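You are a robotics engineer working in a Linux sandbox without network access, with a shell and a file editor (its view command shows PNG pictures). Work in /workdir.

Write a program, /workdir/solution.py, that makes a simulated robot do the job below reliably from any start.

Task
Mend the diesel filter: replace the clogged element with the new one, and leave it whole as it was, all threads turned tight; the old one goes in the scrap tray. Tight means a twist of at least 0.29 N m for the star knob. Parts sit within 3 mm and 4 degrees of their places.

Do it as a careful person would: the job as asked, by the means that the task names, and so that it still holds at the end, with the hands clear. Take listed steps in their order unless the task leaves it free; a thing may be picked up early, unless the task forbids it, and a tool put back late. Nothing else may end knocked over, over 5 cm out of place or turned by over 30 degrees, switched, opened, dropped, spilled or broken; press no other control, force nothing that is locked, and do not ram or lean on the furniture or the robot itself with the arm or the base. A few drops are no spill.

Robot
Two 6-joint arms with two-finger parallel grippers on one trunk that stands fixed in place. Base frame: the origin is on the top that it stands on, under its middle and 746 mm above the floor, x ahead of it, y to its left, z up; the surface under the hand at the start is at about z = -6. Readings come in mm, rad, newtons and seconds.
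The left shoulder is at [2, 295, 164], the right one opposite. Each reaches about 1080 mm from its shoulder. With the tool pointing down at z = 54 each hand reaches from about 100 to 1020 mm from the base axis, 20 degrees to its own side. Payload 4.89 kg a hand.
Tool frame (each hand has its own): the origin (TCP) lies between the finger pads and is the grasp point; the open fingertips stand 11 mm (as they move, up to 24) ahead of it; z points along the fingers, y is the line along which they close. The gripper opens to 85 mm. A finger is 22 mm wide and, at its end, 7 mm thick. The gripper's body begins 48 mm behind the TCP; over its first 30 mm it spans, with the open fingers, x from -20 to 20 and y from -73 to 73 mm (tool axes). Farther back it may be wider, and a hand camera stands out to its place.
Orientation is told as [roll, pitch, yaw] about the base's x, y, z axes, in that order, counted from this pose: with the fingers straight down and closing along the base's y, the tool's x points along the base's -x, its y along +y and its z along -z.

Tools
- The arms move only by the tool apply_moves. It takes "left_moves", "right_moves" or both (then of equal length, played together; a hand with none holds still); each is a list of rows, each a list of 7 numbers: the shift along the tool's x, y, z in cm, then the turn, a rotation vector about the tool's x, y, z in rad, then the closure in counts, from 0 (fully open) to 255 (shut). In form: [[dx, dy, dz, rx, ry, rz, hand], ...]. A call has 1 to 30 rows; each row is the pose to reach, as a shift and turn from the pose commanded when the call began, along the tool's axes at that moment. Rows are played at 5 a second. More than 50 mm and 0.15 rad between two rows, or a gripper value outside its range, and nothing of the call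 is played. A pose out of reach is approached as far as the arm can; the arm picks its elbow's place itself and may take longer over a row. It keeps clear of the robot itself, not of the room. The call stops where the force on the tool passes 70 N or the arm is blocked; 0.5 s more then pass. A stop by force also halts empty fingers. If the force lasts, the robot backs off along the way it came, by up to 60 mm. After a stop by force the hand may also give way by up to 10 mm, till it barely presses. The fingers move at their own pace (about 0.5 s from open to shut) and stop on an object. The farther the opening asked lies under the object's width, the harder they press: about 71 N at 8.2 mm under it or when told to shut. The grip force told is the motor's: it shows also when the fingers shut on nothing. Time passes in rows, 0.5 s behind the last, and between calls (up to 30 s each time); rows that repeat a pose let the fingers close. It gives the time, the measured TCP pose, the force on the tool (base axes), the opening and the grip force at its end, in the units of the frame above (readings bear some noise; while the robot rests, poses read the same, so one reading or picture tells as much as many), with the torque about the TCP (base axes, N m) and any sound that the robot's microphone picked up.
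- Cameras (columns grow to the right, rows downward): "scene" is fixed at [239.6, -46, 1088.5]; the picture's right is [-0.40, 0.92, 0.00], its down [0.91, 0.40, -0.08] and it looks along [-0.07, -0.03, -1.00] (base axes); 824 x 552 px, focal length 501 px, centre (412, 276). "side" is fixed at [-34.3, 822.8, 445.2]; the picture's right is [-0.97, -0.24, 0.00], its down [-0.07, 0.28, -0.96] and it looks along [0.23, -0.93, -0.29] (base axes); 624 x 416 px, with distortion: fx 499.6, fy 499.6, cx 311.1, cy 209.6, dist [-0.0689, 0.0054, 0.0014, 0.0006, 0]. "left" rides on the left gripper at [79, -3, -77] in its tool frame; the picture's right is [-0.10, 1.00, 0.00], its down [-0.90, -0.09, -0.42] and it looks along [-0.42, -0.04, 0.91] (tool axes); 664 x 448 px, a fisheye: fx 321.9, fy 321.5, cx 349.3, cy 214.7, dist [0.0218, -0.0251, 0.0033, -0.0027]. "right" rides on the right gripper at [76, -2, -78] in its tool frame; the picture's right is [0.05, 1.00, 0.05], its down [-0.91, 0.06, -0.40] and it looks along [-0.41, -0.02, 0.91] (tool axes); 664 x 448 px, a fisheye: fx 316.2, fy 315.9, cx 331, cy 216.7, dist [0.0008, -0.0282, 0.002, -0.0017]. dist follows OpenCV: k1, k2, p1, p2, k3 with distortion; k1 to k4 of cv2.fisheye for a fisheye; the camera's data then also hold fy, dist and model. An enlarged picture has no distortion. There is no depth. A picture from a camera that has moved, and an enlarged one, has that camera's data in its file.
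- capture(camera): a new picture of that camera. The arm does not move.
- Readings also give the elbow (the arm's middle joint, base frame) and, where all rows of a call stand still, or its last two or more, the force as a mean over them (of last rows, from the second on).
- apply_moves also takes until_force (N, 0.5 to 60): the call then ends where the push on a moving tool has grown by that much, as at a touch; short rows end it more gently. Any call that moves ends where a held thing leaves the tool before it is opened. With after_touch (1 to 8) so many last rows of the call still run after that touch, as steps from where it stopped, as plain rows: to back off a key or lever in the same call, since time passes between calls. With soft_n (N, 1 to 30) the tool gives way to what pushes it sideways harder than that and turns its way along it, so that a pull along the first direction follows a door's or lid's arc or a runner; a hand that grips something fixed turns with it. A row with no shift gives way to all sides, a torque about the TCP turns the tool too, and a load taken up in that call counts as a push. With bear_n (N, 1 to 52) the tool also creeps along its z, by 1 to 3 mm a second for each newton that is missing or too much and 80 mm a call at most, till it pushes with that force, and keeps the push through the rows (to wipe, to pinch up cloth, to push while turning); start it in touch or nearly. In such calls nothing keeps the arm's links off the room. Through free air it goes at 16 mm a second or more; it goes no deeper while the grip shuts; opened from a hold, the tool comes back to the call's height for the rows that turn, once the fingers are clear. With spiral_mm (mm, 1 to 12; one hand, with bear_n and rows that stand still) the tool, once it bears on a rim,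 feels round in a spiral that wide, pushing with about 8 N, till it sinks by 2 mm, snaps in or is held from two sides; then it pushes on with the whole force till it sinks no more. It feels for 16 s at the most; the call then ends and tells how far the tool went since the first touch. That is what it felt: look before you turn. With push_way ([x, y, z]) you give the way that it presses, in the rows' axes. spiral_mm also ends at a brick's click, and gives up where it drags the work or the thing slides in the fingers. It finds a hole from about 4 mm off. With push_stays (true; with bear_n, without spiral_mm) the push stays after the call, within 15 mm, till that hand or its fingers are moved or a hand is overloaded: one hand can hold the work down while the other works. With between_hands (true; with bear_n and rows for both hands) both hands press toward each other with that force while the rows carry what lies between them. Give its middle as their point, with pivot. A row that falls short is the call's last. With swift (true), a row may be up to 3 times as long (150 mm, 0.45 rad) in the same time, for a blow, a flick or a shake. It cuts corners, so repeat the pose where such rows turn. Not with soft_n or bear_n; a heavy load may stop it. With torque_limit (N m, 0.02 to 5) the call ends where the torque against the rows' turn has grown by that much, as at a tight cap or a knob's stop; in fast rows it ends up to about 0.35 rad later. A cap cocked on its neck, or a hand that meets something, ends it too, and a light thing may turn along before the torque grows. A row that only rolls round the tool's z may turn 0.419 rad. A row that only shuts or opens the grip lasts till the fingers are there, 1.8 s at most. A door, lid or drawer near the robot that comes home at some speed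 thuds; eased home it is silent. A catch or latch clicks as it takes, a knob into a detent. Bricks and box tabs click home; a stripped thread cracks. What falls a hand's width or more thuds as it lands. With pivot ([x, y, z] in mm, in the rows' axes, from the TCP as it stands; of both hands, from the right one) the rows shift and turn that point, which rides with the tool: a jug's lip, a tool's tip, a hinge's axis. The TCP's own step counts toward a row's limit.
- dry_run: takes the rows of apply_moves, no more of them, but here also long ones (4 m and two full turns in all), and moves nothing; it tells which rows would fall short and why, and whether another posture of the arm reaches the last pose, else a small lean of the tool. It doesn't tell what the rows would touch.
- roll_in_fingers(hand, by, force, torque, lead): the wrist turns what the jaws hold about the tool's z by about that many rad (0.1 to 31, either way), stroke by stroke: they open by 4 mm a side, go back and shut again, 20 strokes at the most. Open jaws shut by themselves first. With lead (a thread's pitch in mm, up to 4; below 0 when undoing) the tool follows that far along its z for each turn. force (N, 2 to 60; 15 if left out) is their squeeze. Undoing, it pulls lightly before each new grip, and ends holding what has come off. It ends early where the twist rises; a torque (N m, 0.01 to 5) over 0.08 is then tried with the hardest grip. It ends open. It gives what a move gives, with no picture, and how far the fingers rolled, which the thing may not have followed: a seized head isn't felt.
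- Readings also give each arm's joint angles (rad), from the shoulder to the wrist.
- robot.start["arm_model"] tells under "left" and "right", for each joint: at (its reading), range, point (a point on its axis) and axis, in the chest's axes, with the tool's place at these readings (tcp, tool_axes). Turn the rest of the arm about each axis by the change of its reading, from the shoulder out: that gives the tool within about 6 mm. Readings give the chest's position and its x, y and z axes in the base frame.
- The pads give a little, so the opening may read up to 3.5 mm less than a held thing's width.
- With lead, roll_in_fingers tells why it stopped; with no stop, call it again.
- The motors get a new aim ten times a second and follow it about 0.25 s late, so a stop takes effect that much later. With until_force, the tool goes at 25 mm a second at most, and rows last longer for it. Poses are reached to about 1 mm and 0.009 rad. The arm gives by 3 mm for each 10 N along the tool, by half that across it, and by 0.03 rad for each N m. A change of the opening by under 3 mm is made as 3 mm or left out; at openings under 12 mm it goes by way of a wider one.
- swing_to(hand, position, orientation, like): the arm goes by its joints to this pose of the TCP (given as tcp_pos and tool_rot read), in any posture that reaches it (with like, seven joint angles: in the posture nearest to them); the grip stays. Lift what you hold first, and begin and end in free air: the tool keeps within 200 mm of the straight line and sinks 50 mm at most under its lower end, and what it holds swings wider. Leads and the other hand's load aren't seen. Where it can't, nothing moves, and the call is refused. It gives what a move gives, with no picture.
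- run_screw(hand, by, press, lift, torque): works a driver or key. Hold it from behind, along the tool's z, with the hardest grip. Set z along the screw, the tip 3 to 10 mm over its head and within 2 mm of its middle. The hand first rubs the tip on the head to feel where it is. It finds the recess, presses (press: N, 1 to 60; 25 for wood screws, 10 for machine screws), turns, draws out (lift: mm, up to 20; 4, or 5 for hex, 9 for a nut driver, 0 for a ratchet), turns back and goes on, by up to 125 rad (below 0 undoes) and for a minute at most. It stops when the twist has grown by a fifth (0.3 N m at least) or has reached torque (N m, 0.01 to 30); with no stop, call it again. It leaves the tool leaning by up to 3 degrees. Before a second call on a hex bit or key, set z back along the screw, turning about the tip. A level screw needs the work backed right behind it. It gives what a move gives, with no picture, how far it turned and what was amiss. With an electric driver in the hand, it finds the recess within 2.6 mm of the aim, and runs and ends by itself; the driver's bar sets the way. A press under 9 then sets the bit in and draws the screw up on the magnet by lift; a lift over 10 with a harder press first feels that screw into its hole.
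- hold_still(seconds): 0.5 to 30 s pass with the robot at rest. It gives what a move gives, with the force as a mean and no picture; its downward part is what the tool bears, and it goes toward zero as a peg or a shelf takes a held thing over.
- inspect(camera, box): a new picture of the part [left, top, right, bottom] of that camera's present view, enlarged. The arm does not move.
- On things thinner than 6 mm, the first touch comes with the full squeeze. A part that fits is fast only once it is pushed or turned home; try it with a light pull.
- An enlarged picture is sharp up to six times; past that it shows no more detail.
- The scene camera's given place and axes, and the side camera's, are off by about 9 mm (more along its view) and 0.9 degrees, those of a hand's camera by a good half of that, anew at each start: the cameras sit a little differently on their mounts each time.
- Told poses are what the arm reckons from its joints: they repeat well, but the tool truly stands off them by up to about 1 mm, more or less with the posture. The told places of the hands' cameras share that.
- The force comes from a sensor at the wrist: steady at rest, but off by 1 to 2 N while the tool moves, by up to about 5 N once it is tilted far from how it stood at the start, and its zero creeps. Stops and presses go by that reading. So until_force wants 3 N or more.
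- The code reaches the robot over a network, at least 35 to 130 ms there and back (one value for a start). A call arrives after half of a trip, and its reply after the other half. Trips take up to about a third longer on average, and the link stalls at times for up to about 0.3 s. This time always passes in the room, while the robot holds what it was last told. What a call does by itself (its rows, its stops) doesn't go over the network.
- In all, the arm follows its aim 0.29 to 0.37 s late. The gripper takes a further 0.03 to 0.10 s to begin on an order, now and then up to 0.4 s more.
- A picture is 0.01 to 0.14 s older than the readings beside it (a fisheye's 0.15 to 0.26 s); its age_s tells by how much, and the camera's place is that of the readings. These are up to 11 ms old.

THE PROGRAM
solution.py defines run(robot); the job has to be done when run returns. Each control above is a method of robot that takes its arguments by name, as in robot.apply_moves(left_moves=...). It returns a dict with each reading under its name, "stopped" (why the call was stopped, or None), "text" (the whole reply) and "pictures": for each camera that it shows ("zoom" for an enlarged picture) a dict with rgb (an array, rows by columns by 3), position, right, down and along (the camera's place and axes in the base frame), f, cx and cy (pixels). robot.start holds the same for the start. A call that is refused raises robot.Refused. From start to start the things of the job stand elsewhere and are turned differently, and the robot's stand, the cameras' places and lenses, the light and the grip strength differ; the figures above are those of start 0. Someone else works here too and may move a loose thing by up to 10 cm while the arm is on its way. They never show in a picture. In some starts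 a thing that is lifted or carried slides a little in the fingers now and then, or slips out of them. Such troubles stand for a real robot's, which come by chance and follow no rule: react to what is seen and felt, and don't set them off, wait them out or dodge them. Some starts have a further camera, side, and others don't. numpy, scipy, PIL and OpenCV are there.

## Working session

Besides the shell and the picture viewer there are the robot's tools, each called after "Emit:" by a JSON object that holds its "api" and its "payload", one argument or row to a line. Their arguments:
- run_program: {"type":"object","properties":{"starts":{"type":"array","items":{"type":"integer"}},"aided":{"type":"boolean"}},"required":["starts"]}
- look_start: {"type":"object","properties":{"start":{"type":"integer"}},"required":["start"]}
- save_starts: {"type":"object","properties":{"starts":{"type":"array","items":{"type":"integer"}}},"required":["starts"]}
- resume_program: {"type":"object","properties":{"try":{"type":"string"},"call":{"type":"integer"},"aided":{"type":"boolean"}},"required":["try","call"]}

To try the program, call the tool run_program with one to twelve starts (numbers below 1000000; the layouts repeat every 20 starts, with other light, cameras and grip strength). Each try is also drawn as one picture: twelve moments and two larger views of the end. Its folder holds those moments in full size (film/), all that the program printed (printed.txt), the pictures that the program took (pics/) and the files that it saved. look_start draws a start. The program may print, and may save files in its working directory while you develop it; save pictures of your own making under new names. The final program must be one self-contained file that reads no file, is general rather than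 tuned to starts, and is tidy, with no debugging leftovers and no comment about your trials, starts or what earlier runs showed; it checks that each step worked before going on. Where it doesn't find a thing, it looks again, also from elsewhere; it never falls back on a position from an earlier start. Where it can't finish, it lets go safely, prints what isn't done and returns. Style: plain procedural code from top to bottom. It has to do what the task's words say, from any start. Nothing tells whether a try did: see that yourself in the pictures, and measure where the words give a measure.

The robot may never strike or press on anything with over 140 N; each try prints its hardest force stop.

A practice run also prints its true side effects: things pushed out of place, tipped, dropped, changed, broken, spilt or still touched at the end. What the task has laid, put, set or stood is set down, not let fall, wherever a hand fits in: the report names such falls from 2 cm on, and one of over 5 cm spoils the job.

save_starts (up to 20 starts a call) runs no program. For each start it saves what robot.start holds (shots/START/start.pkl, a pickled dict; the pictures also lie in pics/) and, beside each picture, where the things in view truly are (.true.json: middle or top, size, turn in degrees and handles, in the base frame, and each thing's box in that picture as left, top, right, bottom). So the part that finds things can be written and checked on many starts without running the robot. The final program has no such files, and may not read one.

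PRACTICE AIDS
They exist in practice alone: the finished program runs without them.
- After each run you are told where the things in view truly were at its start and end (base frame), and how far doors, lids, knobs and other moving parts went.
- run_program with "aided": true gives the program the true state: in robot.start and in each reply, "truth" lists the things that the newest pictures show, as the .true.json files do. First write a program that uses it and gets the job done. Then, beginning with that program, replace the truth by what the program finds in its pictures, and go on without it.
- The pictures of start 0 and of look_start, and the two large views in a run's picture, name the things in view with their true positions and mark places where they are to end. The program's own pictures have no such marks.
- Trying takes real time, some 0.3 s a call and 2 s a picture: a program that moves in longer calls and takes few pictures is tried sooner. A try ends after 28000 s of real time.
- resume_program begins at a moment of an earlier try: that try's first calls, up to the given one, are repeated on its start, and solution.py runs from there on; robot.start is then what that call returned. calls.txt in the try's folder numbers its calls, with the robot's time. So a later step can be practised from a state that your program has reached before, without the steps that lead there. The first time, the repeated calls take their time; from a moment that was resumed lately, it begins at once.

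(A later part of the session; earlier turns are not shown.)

Emit:
{"api": "run_program", "payload": {
  "starts": [4001,4022,4043,4064,4085,4106,4127,4148,4169,4190]
}}

```text
start 4001: the program ran to its end; ended at 704 s after 351 calls; force stops 0; side effects: none; picture: runs/067_start4001/film.png
truly, at the start (base frame, mm): diesel filter housing middle [142.0, -109.0, 69.0], turned -101.0 degrees; element middle [-1.0, -276.0, 32.0], turned -147.0 degrees; filter cover middle [142.0, -109.0, 101.0], turned -101.0 degrees; star knob middle [141.0, -109.0, 140.0], turned -168.0 degrees; scrap top [223.0, 211.0, -4.0], turned -110.0 degrees; leaflet middle [436.0, -132.0, 120.0], turned -99.0 degrees
truly, at the end (base frame, mm): diesel filter housing middle [149.0, -112.0, 69.0], turned -102.0 degrees; element middle [149.0, -112.0, 64.0], turned -143.0 degrees; filter cover middle [149.0, -113.0, 101.0], turned -100.0 degrees; star knob middle [149.0, -111.0, 139.0], turned 60.0 degrees; clogged element middle [223.0, 211.0, 36.0], turned 25.0 degrees; scrap top [223.0, 211.0, -4.0], turned -110.0 degrees; leaflet middle [436.0, -132.0, 120.0], turned -99.0 degrees; scrap tray middle [223.0, 211.0, 9.0], turned -110.0 degrees
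The knob is turned to 0.53 N m.
The element is replaced and the filter is whole again.

start 4022: the program ran to its end; ended at 596 s after 302 calls; force stops 0; side effects: none; picture: runs/067_start4022/film.png
truly, at the start (base frame, mm): diesel filter housing middle [440.0, -43.0, 72.0], turned -92.0 degrees; element middle [217.0, -35.0, 36.0], turned 64.0 degrees; filter cover middle [440.0, -43.0, 103.0], turned -92.0 degrees; star knob middle [441.0, -43.0, 142.0], turned 52.0 degrees; scrap top [324.0, 226.0, 0.0], turned -103.0 degrees; diesel element carton middle [515.0, 458.0, 46.0], turned -119.0 degrees; leaflet middle [644.0, 50.0, 120.0], turned -91.0 degrees; terminal spray can middle [791.0, 565.0, 104.0], turned 60.0 degrees; scrap tray middle [324.0, 226.0, 13.0], turned -103.0 degrees
truly, at the end (base frame, mm): diesel filter housing middle [416.0, -41.0, 72.0], turned -94.0 degrees; element middle [415.0, -40.0, 68.0], turned 78.0 degrees; filter cover middle [416.0, -41.0, 103.0], turned -92.0 degrees; star knob middle [415.0, -41.0, 141.0], turned -119.0 degrees; clogged element middle [324.0, 226.0, 40.0], turned 3.0 degrees; scrap top [324.0, 226.0, 0.0], turned -103.0 degrees; leaflet middle [644.0, 50.0, 120.0], turned -91.0 degrees; scrap tray middle [324.0, 226.0, 13.0], turned -103.0 degrees
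The knob is turned to 0.49 N m.
The element is replaced and the filter is whole again.

start 4043: the program ran to its end; ended at 680 s after 331 calls; force stops 0; side effects: none; picture: runs/067_start4043/film.png
truly, at the start (base frame, mm): diesel filter housing middle [223.0, -72.0, 76.0], turned -161.0 degrees; element middle [250.0, -230.0, 36.0], turned 130.0 degrees; filter cover middle [223.0, -72.0, 111.0], turned -161.0 degrees; star knob middle [222.0, -72.0, 152.0], turned -161.0 degrees; scrap top [242.0, 257.0, -3.0], turned -98.0 degrees; leaflet middle [532.0, 65.0, 129.0], turned -92.0 degrees
truly, at the end (base frame, mm): diesel filter housing middle [231.0, -72.0, 76.0], turned -164.0 degrees; element middle [231.0, -72.0, 71.0], turned 99.0 degrees; filter cover middle [231.0, -72.0, 111.0], turned -163.0 degrees; star knob middle [232.0, -73.0, 152.0], turned -68.0 degrees; clogged element middle [243.0, 257.0, 41.0], turned -33.0 degrees; scrap top [242.0, 257.0, -3.0], turned -98.0 degrees; leaflet middle [532.0, 65.0, 129.0], turned -92.0 degrees; scrap tray middle [242.0, 257.0, 11.0], turned -98.0 degrees
The knob is turned to 0.53 N m.
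The element is replaced and the filter is whole again.

start 4064: the program ran to its end; ended at 683 s after 336 calls; force stops 0; side effects: none; picture: runs/067_start4064/film.png
truly, at the start (base frame, mm): diesel filter housing middle [283.0, -88.0, 81.0], turned -59.0 degrees; element middle [315.0, -289.0, 42.0], turned 142.0 degrees; filter cover middle [283.0, -88.0, 116.0], turned -59.0 degrees; star knob middle [284.0, -89.0, 157.0], turned -59.0 degrees; scrap top [329.0, 139.0, 3.0], turned -90.0 degrees; leaflet middle [581.0, -175.0, 137.0], turned -98.0 degrees; diesel element carton middle [524.0, 275.0, 48.0], turned 156.0 degrees; scrap tray middle [329.0, 139.0, 17.0], turned -90.0 degrees
truly, at the end (base frame, mm): diesel filter housing middle [285.0, -89.0, 81.0], turned -59.0 degrees; element middle [285.0, -89.0, 77.0], turned 127.0 degrees; filter cover middle [285.0, -90.0, 116.0], turned -71.0 degrees; star knob middle [284.0, -90.0, 157.0], turned -143.0 degrees; clogged element middle [328.0, 138.0, 46.0], turned 67.0 degrees; scrap top [329.0, 139.0, 3.0], turned -90.0 degrees; leaflet middle [581.0, -175.0, 137.0], turned -98.0 degrees; scrap tray middle [329.0, 139.0, 17.0], turned -90.0 degrees
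The knob is turned to 0.43 N m.
The element is replaced and the filter is whole again.

start 4085: the program ran to its end; ended at 798 s after 352 calls; force stops 0; side effects: none; picture: runs/067_start4085/film.png
truly, at the start (base frame, mm): diesel filter housing middle [330.0, -62.0, 78.0], turned -88.0 degrees; element middle [199.0, -202.0, 38.0], turned 139.0 degrees; filter cover middle [330.0, -62.0, 113.0], turned -88.0 degrees; star knob middle [329.0, -62.0, 156.0], turned 125.0 degrees; scrap top [305.0, 215.0, -1.0], turned -86.0 degrees; leaflet middle [534.0, 118.0, 126.0], turned -78.0 degrees
truly, at the end (base frame, mm): diesel filter housing middle [333.0, -63.0, 78.0], turned -88.0 degrees; element middle [333.0, -63.0, 73.0], turned 178.0 degrees; filter cover middle [334.0, -63.0, 113.0], turned 30.0 degrees; star knob middle [333.0, -64.0, 154.0], turned -119.0 degrees; clogged element middle [305.0, 215.0, 42.0], turned -48.0 degrees; scrap top [305.0, 215.0, -1.0], turned -86.0 degrees; leaflet middle [534.0, 118.0, 126.0], turned -78.0 degrees; scrap tray middle [305.0, 215.0, 13.0], turned -86.0 degrees
Trying again: the cover slipped out of the fingers.
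The knob is turned to 0.49 N m.
The element is replaced and the filter is whole again.

start 4106: the program ran to its end; ended at 743 s after 371 calls; force stops 0; side effects: none; picture: runs/067_start4106/film.png
truly, at the start (base frame, mm): diesel filter housing middle [339.0, -34.0, 82.0], turned -92.0 degrees; element middle [449.0, -211.0, 42.0], turned 64.0 degrees; filter cover middle [339.0, -34.0, 117.0], turned -92.0 degrees; star knob middle [339.0, -35.0, 159.0], turned -92.0 degrees; scrap top [376.0, 226.0, 2.0], turned -94.0 degrees; leaflet middle [653.0, 19.0, 141.0], turned -92.0 degrees; scrap tray middle [376.0, 226.0, 17.0], turned -94.0 degrees
truly, at the end (base frame, mm): diesel filter housing middle [338.0, -36.0, 82.0], turned -96.0 degrees; element middle [338.0, -36.0, 77.0], turned 42.0 degrees; filter cover middle [338.0, -36.0, 117.0], turned -95.0 degrees; star knob middle [338.0, -37.0, 159.0], turned -95.0 degrees; clogged element middle [375.0, 226.0, 46.0], turned 33.0 degrees; scrap top [376.0, 226.0, 2.0], turned -94.0 degrees; leaflet middle [653.0, 19.0, 141.0], turned -92.0 degrees; scrap tray middle [376.0, 226.0, 17.0], turned -94.0 degrees
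The knob is turned to 0.44 N m.
The element is replaced and the filter is whole again.

start 4127: the program ran to its end; ended at 622 s after 309 calls; force stops 0; side effects: none; picture: runs/067_start4127/film.png
truly, at the start (base frame, mm): diesel filter housing middle [391.0, -148.0, 83.0], turned -79.0 degrees; element middle [247.0, -139.0, 43.0], turned -29.0 degrees; filter cover middle [391.0, -148.0, 119.0], turned -79.0 degrees; star knob middle [391.0, -149.0, 160.0], turned -79.0 degrees; scrap top [338.0, 122.0, 3.0], turned -93.0 degrees; leaflet middle [637.0, -80.0, 142.0], turned -95.0 degrees; diesel element carton middle [633.0, 263.0, 48.0], turned 179.0 degrees; scrap tray middle [338.0, 122.0, 15.0], turned -93.0 degrees
truly, at the end (base frame, mm): diesel filter housing middle [387.0, -148.0, 83.0], turned -81.0 degrees; element middle [387.0, -148.0, 79.0], turned -55.0 degrees; filter cover middle [387.0, -149.0, 119.0], turned -82.0 degrees; star knob middle [388.0, -149.0, 160.0], turned -10.0 degrees; clogged element middle [338.0, 123.0, 47.0], turned -36.0 degrees; scrap top [338.0, 122.0, 3.0], turned -93.0 degrees; leaflet middle [637.0, -80.0, 142.0], turned -95.0 degrees; scrap tray middle [338.0, 122.0, 15.0], turned -93.0 degrees
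The knob is turned to 0.46 N m.
The element is replaced and the filter is whole again.

start 4148: the program ran to its end; ended at 668 s after 320 calls; force stops 0; side effects: none; picture: runs/067_start4148/film.png
truly, at the start (base frame, mm): diesel filter housing middle [295.0, -77.0, 77.0], turned -115.0 degrees; element middle [251.0, -386.0, 37.0], turned -166.0 degrees; filter cover middle [295.0, -77.0, 112.0], turned -115.0 degrees; star knob middle [295.0, -78.0, 154.0], turned -115.0 degrees; scrap top [257.0, 184.0, -3.0], turned -73.0 degrees; leaflet middle [534.0, 92.0, 131.0], turned -90.0 degrees; fuse chart middle [856.0, -55.0, 136.0], turned 97.0 degrees
truly, at the end (base frame, mm): diesel filter housing middle [299.0, -77.0, 77.0], turned -115.0 degrees; element middle [299.0, -77.0, 72.0], turned -68.0 degrees; filter cover middle [299.0, -77.0, 112.0], turned -115.0 degrees; star knob middle [298.0, -77.0, 154.0], turned 152.0 degrees; clogged element middle [258.0, 184.0, 41.0], turned -135.0 degrees; scrap top [258.0, 184.0, -3.0], turned -73.0 degrees; leaflet middle [534.0, 92.0, 131.0], turned -90.0 degrees; scrap tray middle [258.0, 184.0, 11.0], turned -73.0 degrees
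The knob is turned to 0.55 N m.
The element is replaced and the filter is whole again.

start 4169: the program ran to its end; ended at 720 s after 372 calls; force stops 0; side effects: none; picture: runs/067_start4169/film.png
truly, at the start (base frame, mm): diesel filter housing middle [260.0, -42.0, 72.0], turned -73.0 degrees; element middle [189.0, -221.0, 34.0], turned 90.0 degrees; filter cover middle [260.0, -42.0, 105.0], turned -73.0 degrees; star knob middle [260.0, -43.0, 145.0], turned -73.0 degrees; scrap top [242.0, 262.0, -4.0], turned -74.0 degrees; leaflet middle [466.0, 198.0, 122.0], turned -81.0 degrees
truly, at the end (base frame, mm): diesel filter housing middle [259.0, -51.0, 72.0], turned -74.0 degrees; element middle [259.0, -51.0, 68.0], turned 143.0 degrees; filter cover middle [259.0, -52.0, 105.0], turned -70.0 degrees; star knob middle [260.0, -50.0, 145.0], turned 31.0 degrees; clogged element middle [242.0, 263.0, 38.0], turned 92.0 degrees; scrap top [243.0, 263.0, -4.0], turned -73.0 degrees; leaflet middle [466.0, 198.0, 122.0], turned -81.0 degrees; scrap tray middle [243.0, 263.0, 10.0], turned -73.0 degrees
The knob is turned to 0.43 N m.
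The element is replaced and the filter is whole again.

start 4190: the program ran to its end; ended at 602 s after 294 calls; force stops 0; side effects: none; picture: runs/067_start4190/film.png
truly, at the start (base frame, mm): diesel filter housing middle [328.0, 10.0, 79.0], turned -27.0 degrees; element middle [398.0, -238.0, 41.0], turned 108.0 degrees; filter cover middle [328.0, 10.0, 112.0], turned -27.0 degrees; star knob middle [329.0, 11.0, 153.0], turned 28.0 degrees; scrap top [327.0, 245.0, 3.0], turned -106.0 degrees; leaflet middle [610.0, -2.0, 124.0], turned -100.0 degrees; diesel element carton middle [616.0, 381.0, 46.0], turned 153.0 degrees; scrap tray middle [327.0, 245.0, 17.0], turned -106.0 degrees
truly, at the end (base frame, mm): diesel filter housing middle [330.0, 7.0, 79.0], turned -27.0 degrees; element middle [330.0, 7.0, 74.0], turned 120.0 degrees; filter cover middle [330.0, 7.0, 112.0], turned -27.0 degrees; star knob middle [331.0, 6.0, 152.0], turned -43.0 degrees; clogged element middle [327.0, 245.0, 45.0], turned 75.0 degrees; scrap top [327.0, 245.0, 3.0], turned -106.0 degrees; leaflet middle [610.0, -2.0, 124.0], turned -100.0 degrees; scrap tray middle [327.0, 245.0, 17.0], turned -106.0 degrees; timing gear middle [123.0, 232.0, 12.0], turned -108.0 degrees
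The knob is turned to 0.47 N m.
The element is replaced and the filter is whole again.
```

Emit:
{"api": "run_program", "payload": {
  "starts": [5011,5032,5053,5074,5095,5116,5137,5158,5179,5200]
}}

```text
start 5011: the program ran to its end; ended at 652 s after 317 calls; force stops 0; side effects: none; picture: runs/068_start5011/film.png
truly, at the start (base frame, mm): diesel filter housing middle [376.0, -68.0, 80.0], turned -94.0 degrees; element middle [233.0, -273.0, 40.0], turned -27.0 degrees; filter cover middle [376.0, -68.0, 115.0], turned -94.0 degrees; star knob middle [376.0, -67.0, 157.0], turned 72.0 degrees; scrap top [331.0, 209.0, 0.0], turned -84.0 degrees; leaflet middle [590.0, -52.0, 139.0], turned -95.0 degrees; diesel element carton middle [619.0, 354.0, 43.0], turned -143.0 degrees; scrap tray middle [331.0, 209.0, 15.0], turned -84.0 degrees
truly, at the end (base frame, mm): diesel filter housing middle [373.0, -73.0, 80.0], turned -95.0 degrees; element middle [374.0, -73.0, 75.0], turned 17.0 degrees; filter cover middle [373.0, -72.0, 115.0], turned -96.0 degrees; star knob middle [372.0, -73.0, 157.0], turned -155.0 degrees; clogged element middle [332.0, 209.0, 44.0], turned -42.0 degrees; scrap top [332.0, 209.0, 0.0], turned -84.0 degrees; leaflet middle [590.0, -52.0, 139.0], turned -95.0 degrees; scrap tray middle [332.0, 209.0, 15.0], turned -84.0 degrees
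The knob is turned to 0.46 N m.
The element is replaced and the filter is whole again.

start 5032: the program ran to its end; ended at 671 s after 341 calls; force stops 0; side effects: none; picture: runs/068_start5032/film.png
truly, at the start (base frame, mm): diesel filter housing middle [300.0, -46.0, 75.0], turned -85.0 degrees; element middle [215.0, -325.0, 39.0], turned 144.0 degrees; filter cover middle [300.0, -46.0, 107.0], turned -85.0 degrees; star knob middle [299.0, -47.0, 146.0], turned -121.0 degrees; scrap top [268.0, 254.0, 3.0], turned -78.0 degrees; leaflet middle [529.0, -49.0, 127.0], turned -96.0 degrees
truly, at the end (base frame, mm): diesel filter housing middle [286.0, -54.0, 75.0], turned -88.0 degrees; element middle [286.0, -54.0, 71.0], turned -131.0 degrees; filter cover middle [286.0, -54.0, 107.0], turned -89.0 degrees; star knob middle [287.0, -54.0, 145.0], turned 7.0 degrees; clogged element middle [267.0, 255.0, 43.0], turned 70.0 degrees; scrap top [268.0, 254.0, 3.0], turned -78.0 degrees; leaflet middle [529.0, -49.0, 127.0], turned -96.0 degrees; scrap tray middle [268.0, 254.0, 18.0], turned -78.0 degrees
The knob is turned to 0.45 N m.
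The element is replaced and the filter is whole again.

start 5053: the program ran to its end; ended at 636 s after 317 calls; force stops 0; side effects: none; picture: runs/068_start5053/film.png
truly, at the start (base frame, mm): diesel filter housing middle [218.0, -34.0, 75.0], turned -107.0 degrees; element middle [219.0, -264.0, 36.0], turned -7.0 degrees; filter cover middle [218.0, -34.0, 110.0], turned -107.0 degrees; star knob middle [219.0, -33.0, 152.0], turned 82.0 degrees; scrap top [245.0, 253.0, -4.0], turned -77.0 degrees; leaflet middle [473.0, 105.0, 126.0], turned -82.0 degrees
truly, at the end (base frame, mm): diesel filter housing middle [221.0, -35.0, 75.0], turned -107.0 degrees; element middle [220.0, -34.0, 71.0], turned 48.0 degrees; filter cover middle [221.0, -34.0, 110.0], turned -101.0 degrees; star knob middle [220.0, -35.0, 151.0], turned -144.0 degrees; clogged element middle [244.0, 254.0, 40.0], turned 42.0 degrees; scrap top [245.0, 253.0, -4.0], turned -77.0 degrees; leaflet middle [473.0, 105.0, 126.0], turned -82.0 degrees; scrap tray middle [245.0, 253.0, 10.0], turned -77.0 degrees
The knob is turned to 0.45 N m.
The element is replaced and the filter is whole again.

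start 5074: the program ran to its end; ended at 661 s after 350 calls; force stops 0; side effects: none; picture: runs/068_start5074/film.png
truly, at the start (base frame, mm): diesel filter housing middle [268.0, 12.0, 72.0], turned -145.0 degrees; element middle [240.0, -261.0, 35.0], turned -98.0 degrees; filter cover middle [268.0, 12.0, 105.0], turned -145.0 degrees; star knob middle [267.0, 12.0, 144.0], turned -167.0 degrees; scrap top [285.0, 241.0, -1.0], turned -89.0 degrees; leaflet middle [542.0, -26.0, 136.0], turned -77.0 degrees; diesel element carton middle [436.0, 393.0, 45.0], turned 132.0 degrees; scrap tray middle [285.0, 241.0, 13.0], turned -89.0 degrees
truly, at the end (base frame, mm): diesel filter housing middle [270.0, 10.0, 72.0], turned -146.0 degrees; element middle [271.0, 9.0, 68.0], turned -68.0 degrees; filter cover middle [271.0, 9.0, 105.0], turned -147.0 degrees; star knob middle [270.0, 9.0, 143.0], turned -105.0 degrees; clogged element middle [285.0, 237.0, 40.0], turned -20.0 degrees; scrap top [285.0, 241.0, -1.0], turned -89.0 degrees; leaflet middle [542.0, -26.0, 136.0], turned -77.0 degrees; scrap tray middle [285.0, 241.0, 13.0], turned -89.0 degrees
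The knob is turned to 0.56 N m.
The element is replaced and the filter is whole again.

start 5095: the program ran to its end; ended at 548 s after 280 calls; force stops 0; side effects: none; picture: runs/068_start5095/film.png
truly, at the start (base frame, mm): diesel filter housing middle [300.0, 25.0, 76.0], turned -87.0 degrees; element middle [414.0, -195.0, 37.0], turned 67.0 degrees; filter cover middle [300.0, 25.0, 110.0], turned -87.0 degrees; star knob middle [299.0, 24.0, 152.0], turned -121.0 degrees; scrap top [367.0, 236.0, -2.0], turned -90.0 degrees; diesel element carton middle [542.0, 408.0, 48.0], turned 153.0 degrees; leaflet middle [570.0, 69.0, 135.0], turned -88.0 degrees; scrap tray middle [367.0, 236.0, 11.0], turned -90.0 degrees
truly, at the end (base frame, mm): diesel filter housing middle [299.0, 23.0, 76.0], turned -87.0 degrees; element middle [299.0, 23.0, 71.0], turned 51.0 degrees; filter cover middle [299.0, 23.0, 110.0], turned -87.0 degrees; star knob middle [298.0, 23.0, 151.0], turned -170.0 degrees; clogged element middle [368.0, 235.0, 41.0], turned -31.0 degrees; scrap top [367.0, 236.0, -2.0], turned -90.0 degrees; leaflet middle [570.0, 69.0, 135.0], turned -88.0 degrees; scrap tray middle [367.0, 236.0, 11.0], turned -90.0 degrees; timing gear middle [84.0, 262.0, 7.0], turned -36.0 degrees
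The knob is turned to 0.45 N m.
The element is replaced and the filter is whole again.

start 5116: the program ran to its end; ended at 568 s after 294 calls; force stops 0; side effects: none; picture: runs/068_start5116/film.png
truly, at the start (base frame, mm): diesel filter housing middle [308.0, -144.0, 83.0], turned -116.0 degrees; element middle [255.0, -344.0, 43.0], turned -178.0 degrees; filter cover middle [308.0, -144.0, 119.0], turned -116.0 degrees; star knob middle [307.0, -144.0, 162.0], turned 121.0 degrees; scrap top [316.0, 193.0, 3.0], turned -93.0 degrees; leaflet middle [554.0, -71.0, 134.0], turned -101.0 degrees; diesel element carton middle [590.0, 317.0, 49.0], turned -136.0 degrees
truly, at the end (base frame, mm): diesel filter housing middle [288.0, -151.0, 83.0], turned -120.0 degrees; element middle [288.0, -151.0, 79.0], turned -114.0 degrees; filter cover middle [288.0, -151.0, 119.0], turned -121.0 degrees; star knob middle [289.0, -152.0, 160.0], turned -68.0 degrees; clogged element middle [316.0, 192.0, 47.0], turned 23.0 degrees; scrap top [316.0, 193.0, 3.0], turned -93.0 degrees; leaflet middle [554.0, -71.0, 134.0], turned -101.0 degrees; scrap tray middle [316.0, 193.0, 16.0], turned -93.0 degrees
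The knob is turned to 0.43 N m.
The element is replaced and the filter is whole again.

start 5137: the program ran to its end; ended at 669 s after 322 calls; force stops 0; side effects: none; picture: runs/068_start5137/film.png
truly, at the start (base frame, mm): diesel filter housing middle [383.0, -94.0, 68.0], turned -74.0 degrees; element middle [227.0, -194.0, 32.0], turned 17.0 degrees; filter cover middle [383.0, -94.0, 100.0], turned -74.0 degrees; star knob middle [383.0, -95.0, 139.0], turned -82.0 degrees; scrap top [290.0, 161.0, -4.0], turned -79.0 degrees; leaflet middle [596.0, -28.0, 126.0], turned -90.0 degrees; diesel element carton middle [507.0, 275.0, 40.0], turned 180.0 degrees; scrap tray middle [290.0, 161.0, 9.0], turned -79.0 degrees
truly, at the end (base frame, mm): diesel filter housing middle [385.0, -99.0, 68.0], turned -75.0 degrees; element middle [386.0, -100.0, 64.0], turned 67.0 degrees; filter cover middle [386.0, -100.0, 100.0], turned -77.0 degrees; star knob middle [386.0, -100.0, 137.0], turned -43.0 degrees; clogged element middle [290.0, 162.0, 36.0], turned -89.0 degrees; scrap top [290.0, 161.0, -4.0], turned -79.0 degrees; leaflet middle [596.0, -28.0, 126.0], turned -90.0 degrees; scrap tray middle [290.0, 161.0, 9.0], turned -79.0 degrees; diesel element carton middle [507.0, 275.0, 40.0], turned 180.0 degrees
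The knob is turned to 0.43 N m.
The element is replaced and the filter is whole again.

start 5158: the program ran to its end; ended at 578 s after 297 calls; force stops 0; side effects: none; picture: runs/068_start5158/film.png
truly, at the start (base frame, mm): diesel filter housing middle [353.0, 24.0, 73.0], turned -110.0 degrees; element middle [273.0, -273.0, 36.0], turned 141.0 degrees; filter cover middle [353.0, 24.0, 106.0], turned -110.0 degrees; star knob middle [354.0, 24.0, 146.0], turned 39.0 degrees; scrap top [299.0, 245.0, -1.0], turned -86.0 degrees; leaflet middle [621.0, -16.0, 118.0], turned -82.0 degrees; diesel element carton middle [448.0, 451.0, 44.0], turned -113.0 degrees
truly, at the end (base frame, mm): diesel filter housing middle [353.0, 24.0, 73.0], turned -110.0 degrees; element middle [353.0, 24.0, 69.0], turned -172.0 degrees; filter cover middle [353.0, 25.0, 106.0], turned -110.0 degrees; star knob middle [354.0, 23.0, 144.0], turned -46.0 degrees; clogged element middle [299.0, 245.0, 40.0], turned 9.0 degrees; scrap top [299.0, 245.0, -1.0], turned -86.0 degrees; leaflet middle [621.0, -16.0, 118.0], turned -82.0 degrees; scrap tray middle [299.0, 245.0, 12.0], turned -86.0 degrees
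The knob is turned to 0.45 N m.
The element is replaced and the filter is whole again.

start 5179: the program ran to its end; ended at 575 s after 299 calls; force stops 0; side effects: none; picture: runs/068_start5179/film.png
truly, at the start (base frame, mm): diesel filter housing middle [226.0, -102.0, 70.0], turned -56.0 degrees; element middle [217.0, -286.0, 33.0], turned -141.0 degrees; filter cover middle [226.0, -102.0, 103.0], turned -56.0 degrees; star knob middle [225.0, -102.0, 144.0], turned 165.0 degrees; scrap top [260.0, 233.0, -4.0], turned -102.0 degrees; leaflet middle [523.0, -1.0, 133.0], turned -81.0 degrees; diesel element carton middle [447.0, 334.0, 46.0], turned -175.0 degrees
truly, at the end (base frame, mm): diesel filter housing middle [220.0, -105.0, 70.0], turned -56.0 degrees; element middle [219.0, -105.0, 66.0], turned -75.0 degrees; filter cover middle [219.0, -105.0, 103.0], turned -56.0 degrees; star knob middle [219.0, -106.0, 142.0], turned -99.0 degrees; clogged element middle [261.0, 234.0, 37.0], turned 81.0 degrees; scrap top [260.0, 233.0, -4.0], turned -102.0 degrees; leaflet middle [523.0, -1.0, 133.0], turned -81.0 degrees; scrap tray middle [260.0, 233.0, 9.0], turned -102.0 degrees
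The knob is turned to 0.43 N m.
The element is replaced and the filter is whole again.

start 5200: the program ran to its end; ended at 721 s after 359 calls; force stops 0; side effects: none; picture: runs/068_start5200/film.png
truly, at the start (base frame, mm): diesel filter housing middle [214.0, -53.0, 75.0], turned -177.0 degrees; element middle [91.0, -223.0, 36.0], turned 20.0 degrees; filter cover middle [214.0, -53.0, 109.0], turned -177.0 degrees; star knob middle [213.0, -54.0, 150.0], turned -124.0 degrees; scrap top [251.0, 182.0, -2.0], turned -93.0 degrees; leaflet middle [516.0, -66.0, 122.0], turned -92.0 degrees
truly, at the end (base frame, mm): diesel filter housing middle [211.0, -53.0, 75.0], turned -177.0 degrees; element middle [212.0, -54.0, 70.0], turned 61.0 degrees; filter cover middle [212.0, -53.0, 109.0], turned -174.0 degrees; star knob middle [212.0, -54.0, 148.0], turned -70.0 degrees; clogged element middle [251.0, 182.0, 40.0], turned -33.0 degrees; scrap top [251.0, 182.0, -2.0], turned -93.0 degrees; leaflet middle [516.0, -66.0, 122.0], turned -92.0 degrees; scrap tray middle [251.0, 182.0, 11.0], turned -93.0 degrees
Trying again: the knob slipped out of the fingers.
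Trying again: the old element slipped out of the fingers.
The knob is turned to 0.48 N m.
The element is replaced and the filter is whole again.
```

View /workdir/runs/067_start4085/film.png

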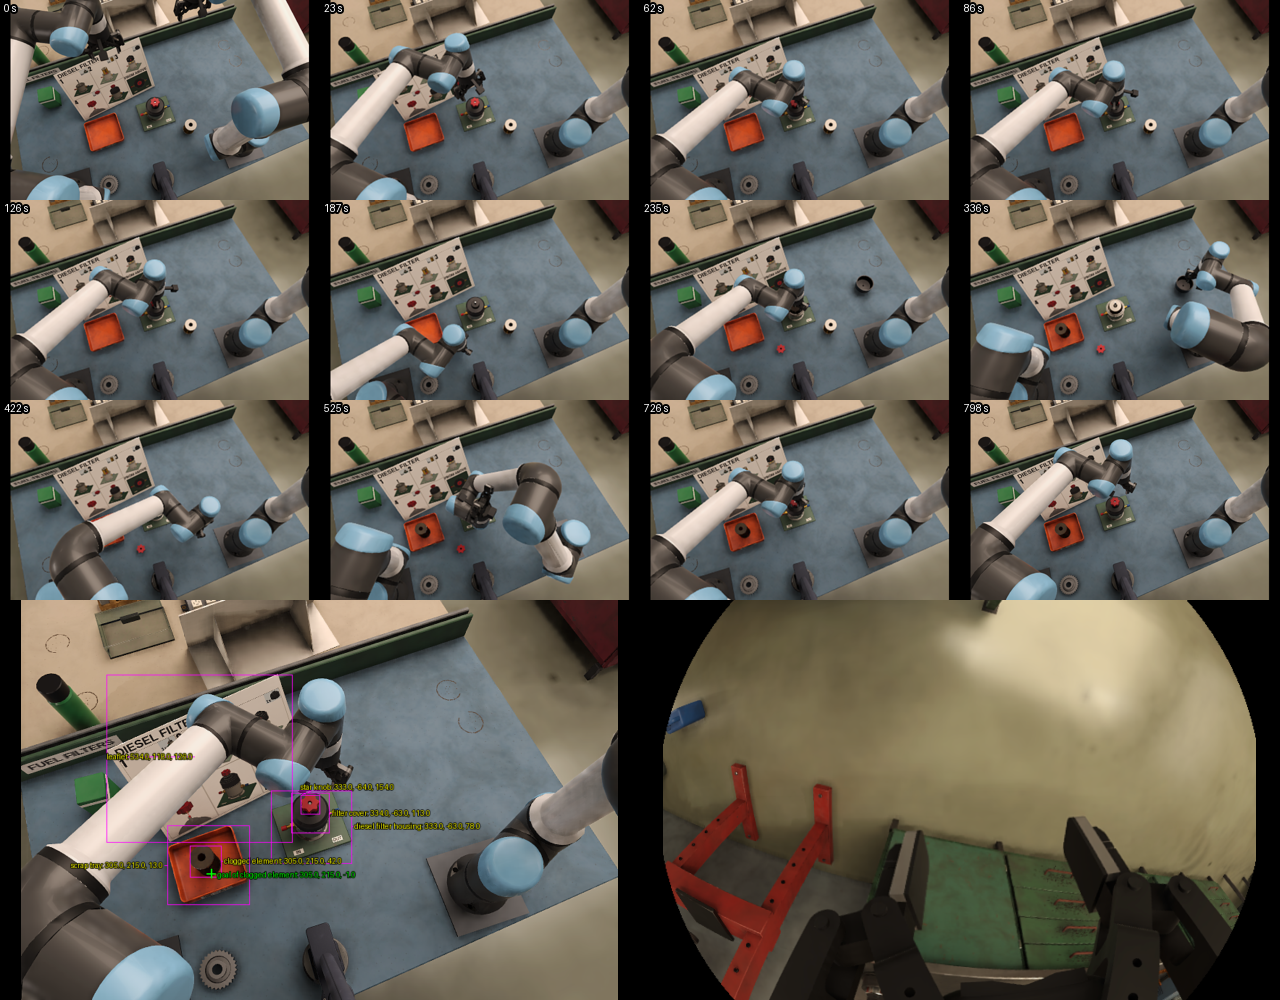

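```bash
cd /workdir && cmp solution.py dev/final_067.py && echo same && wc -l solution.py && python3 -m py_compile solution.py && echo compiles
```

```text
same
1611 solution.py
compiles
```

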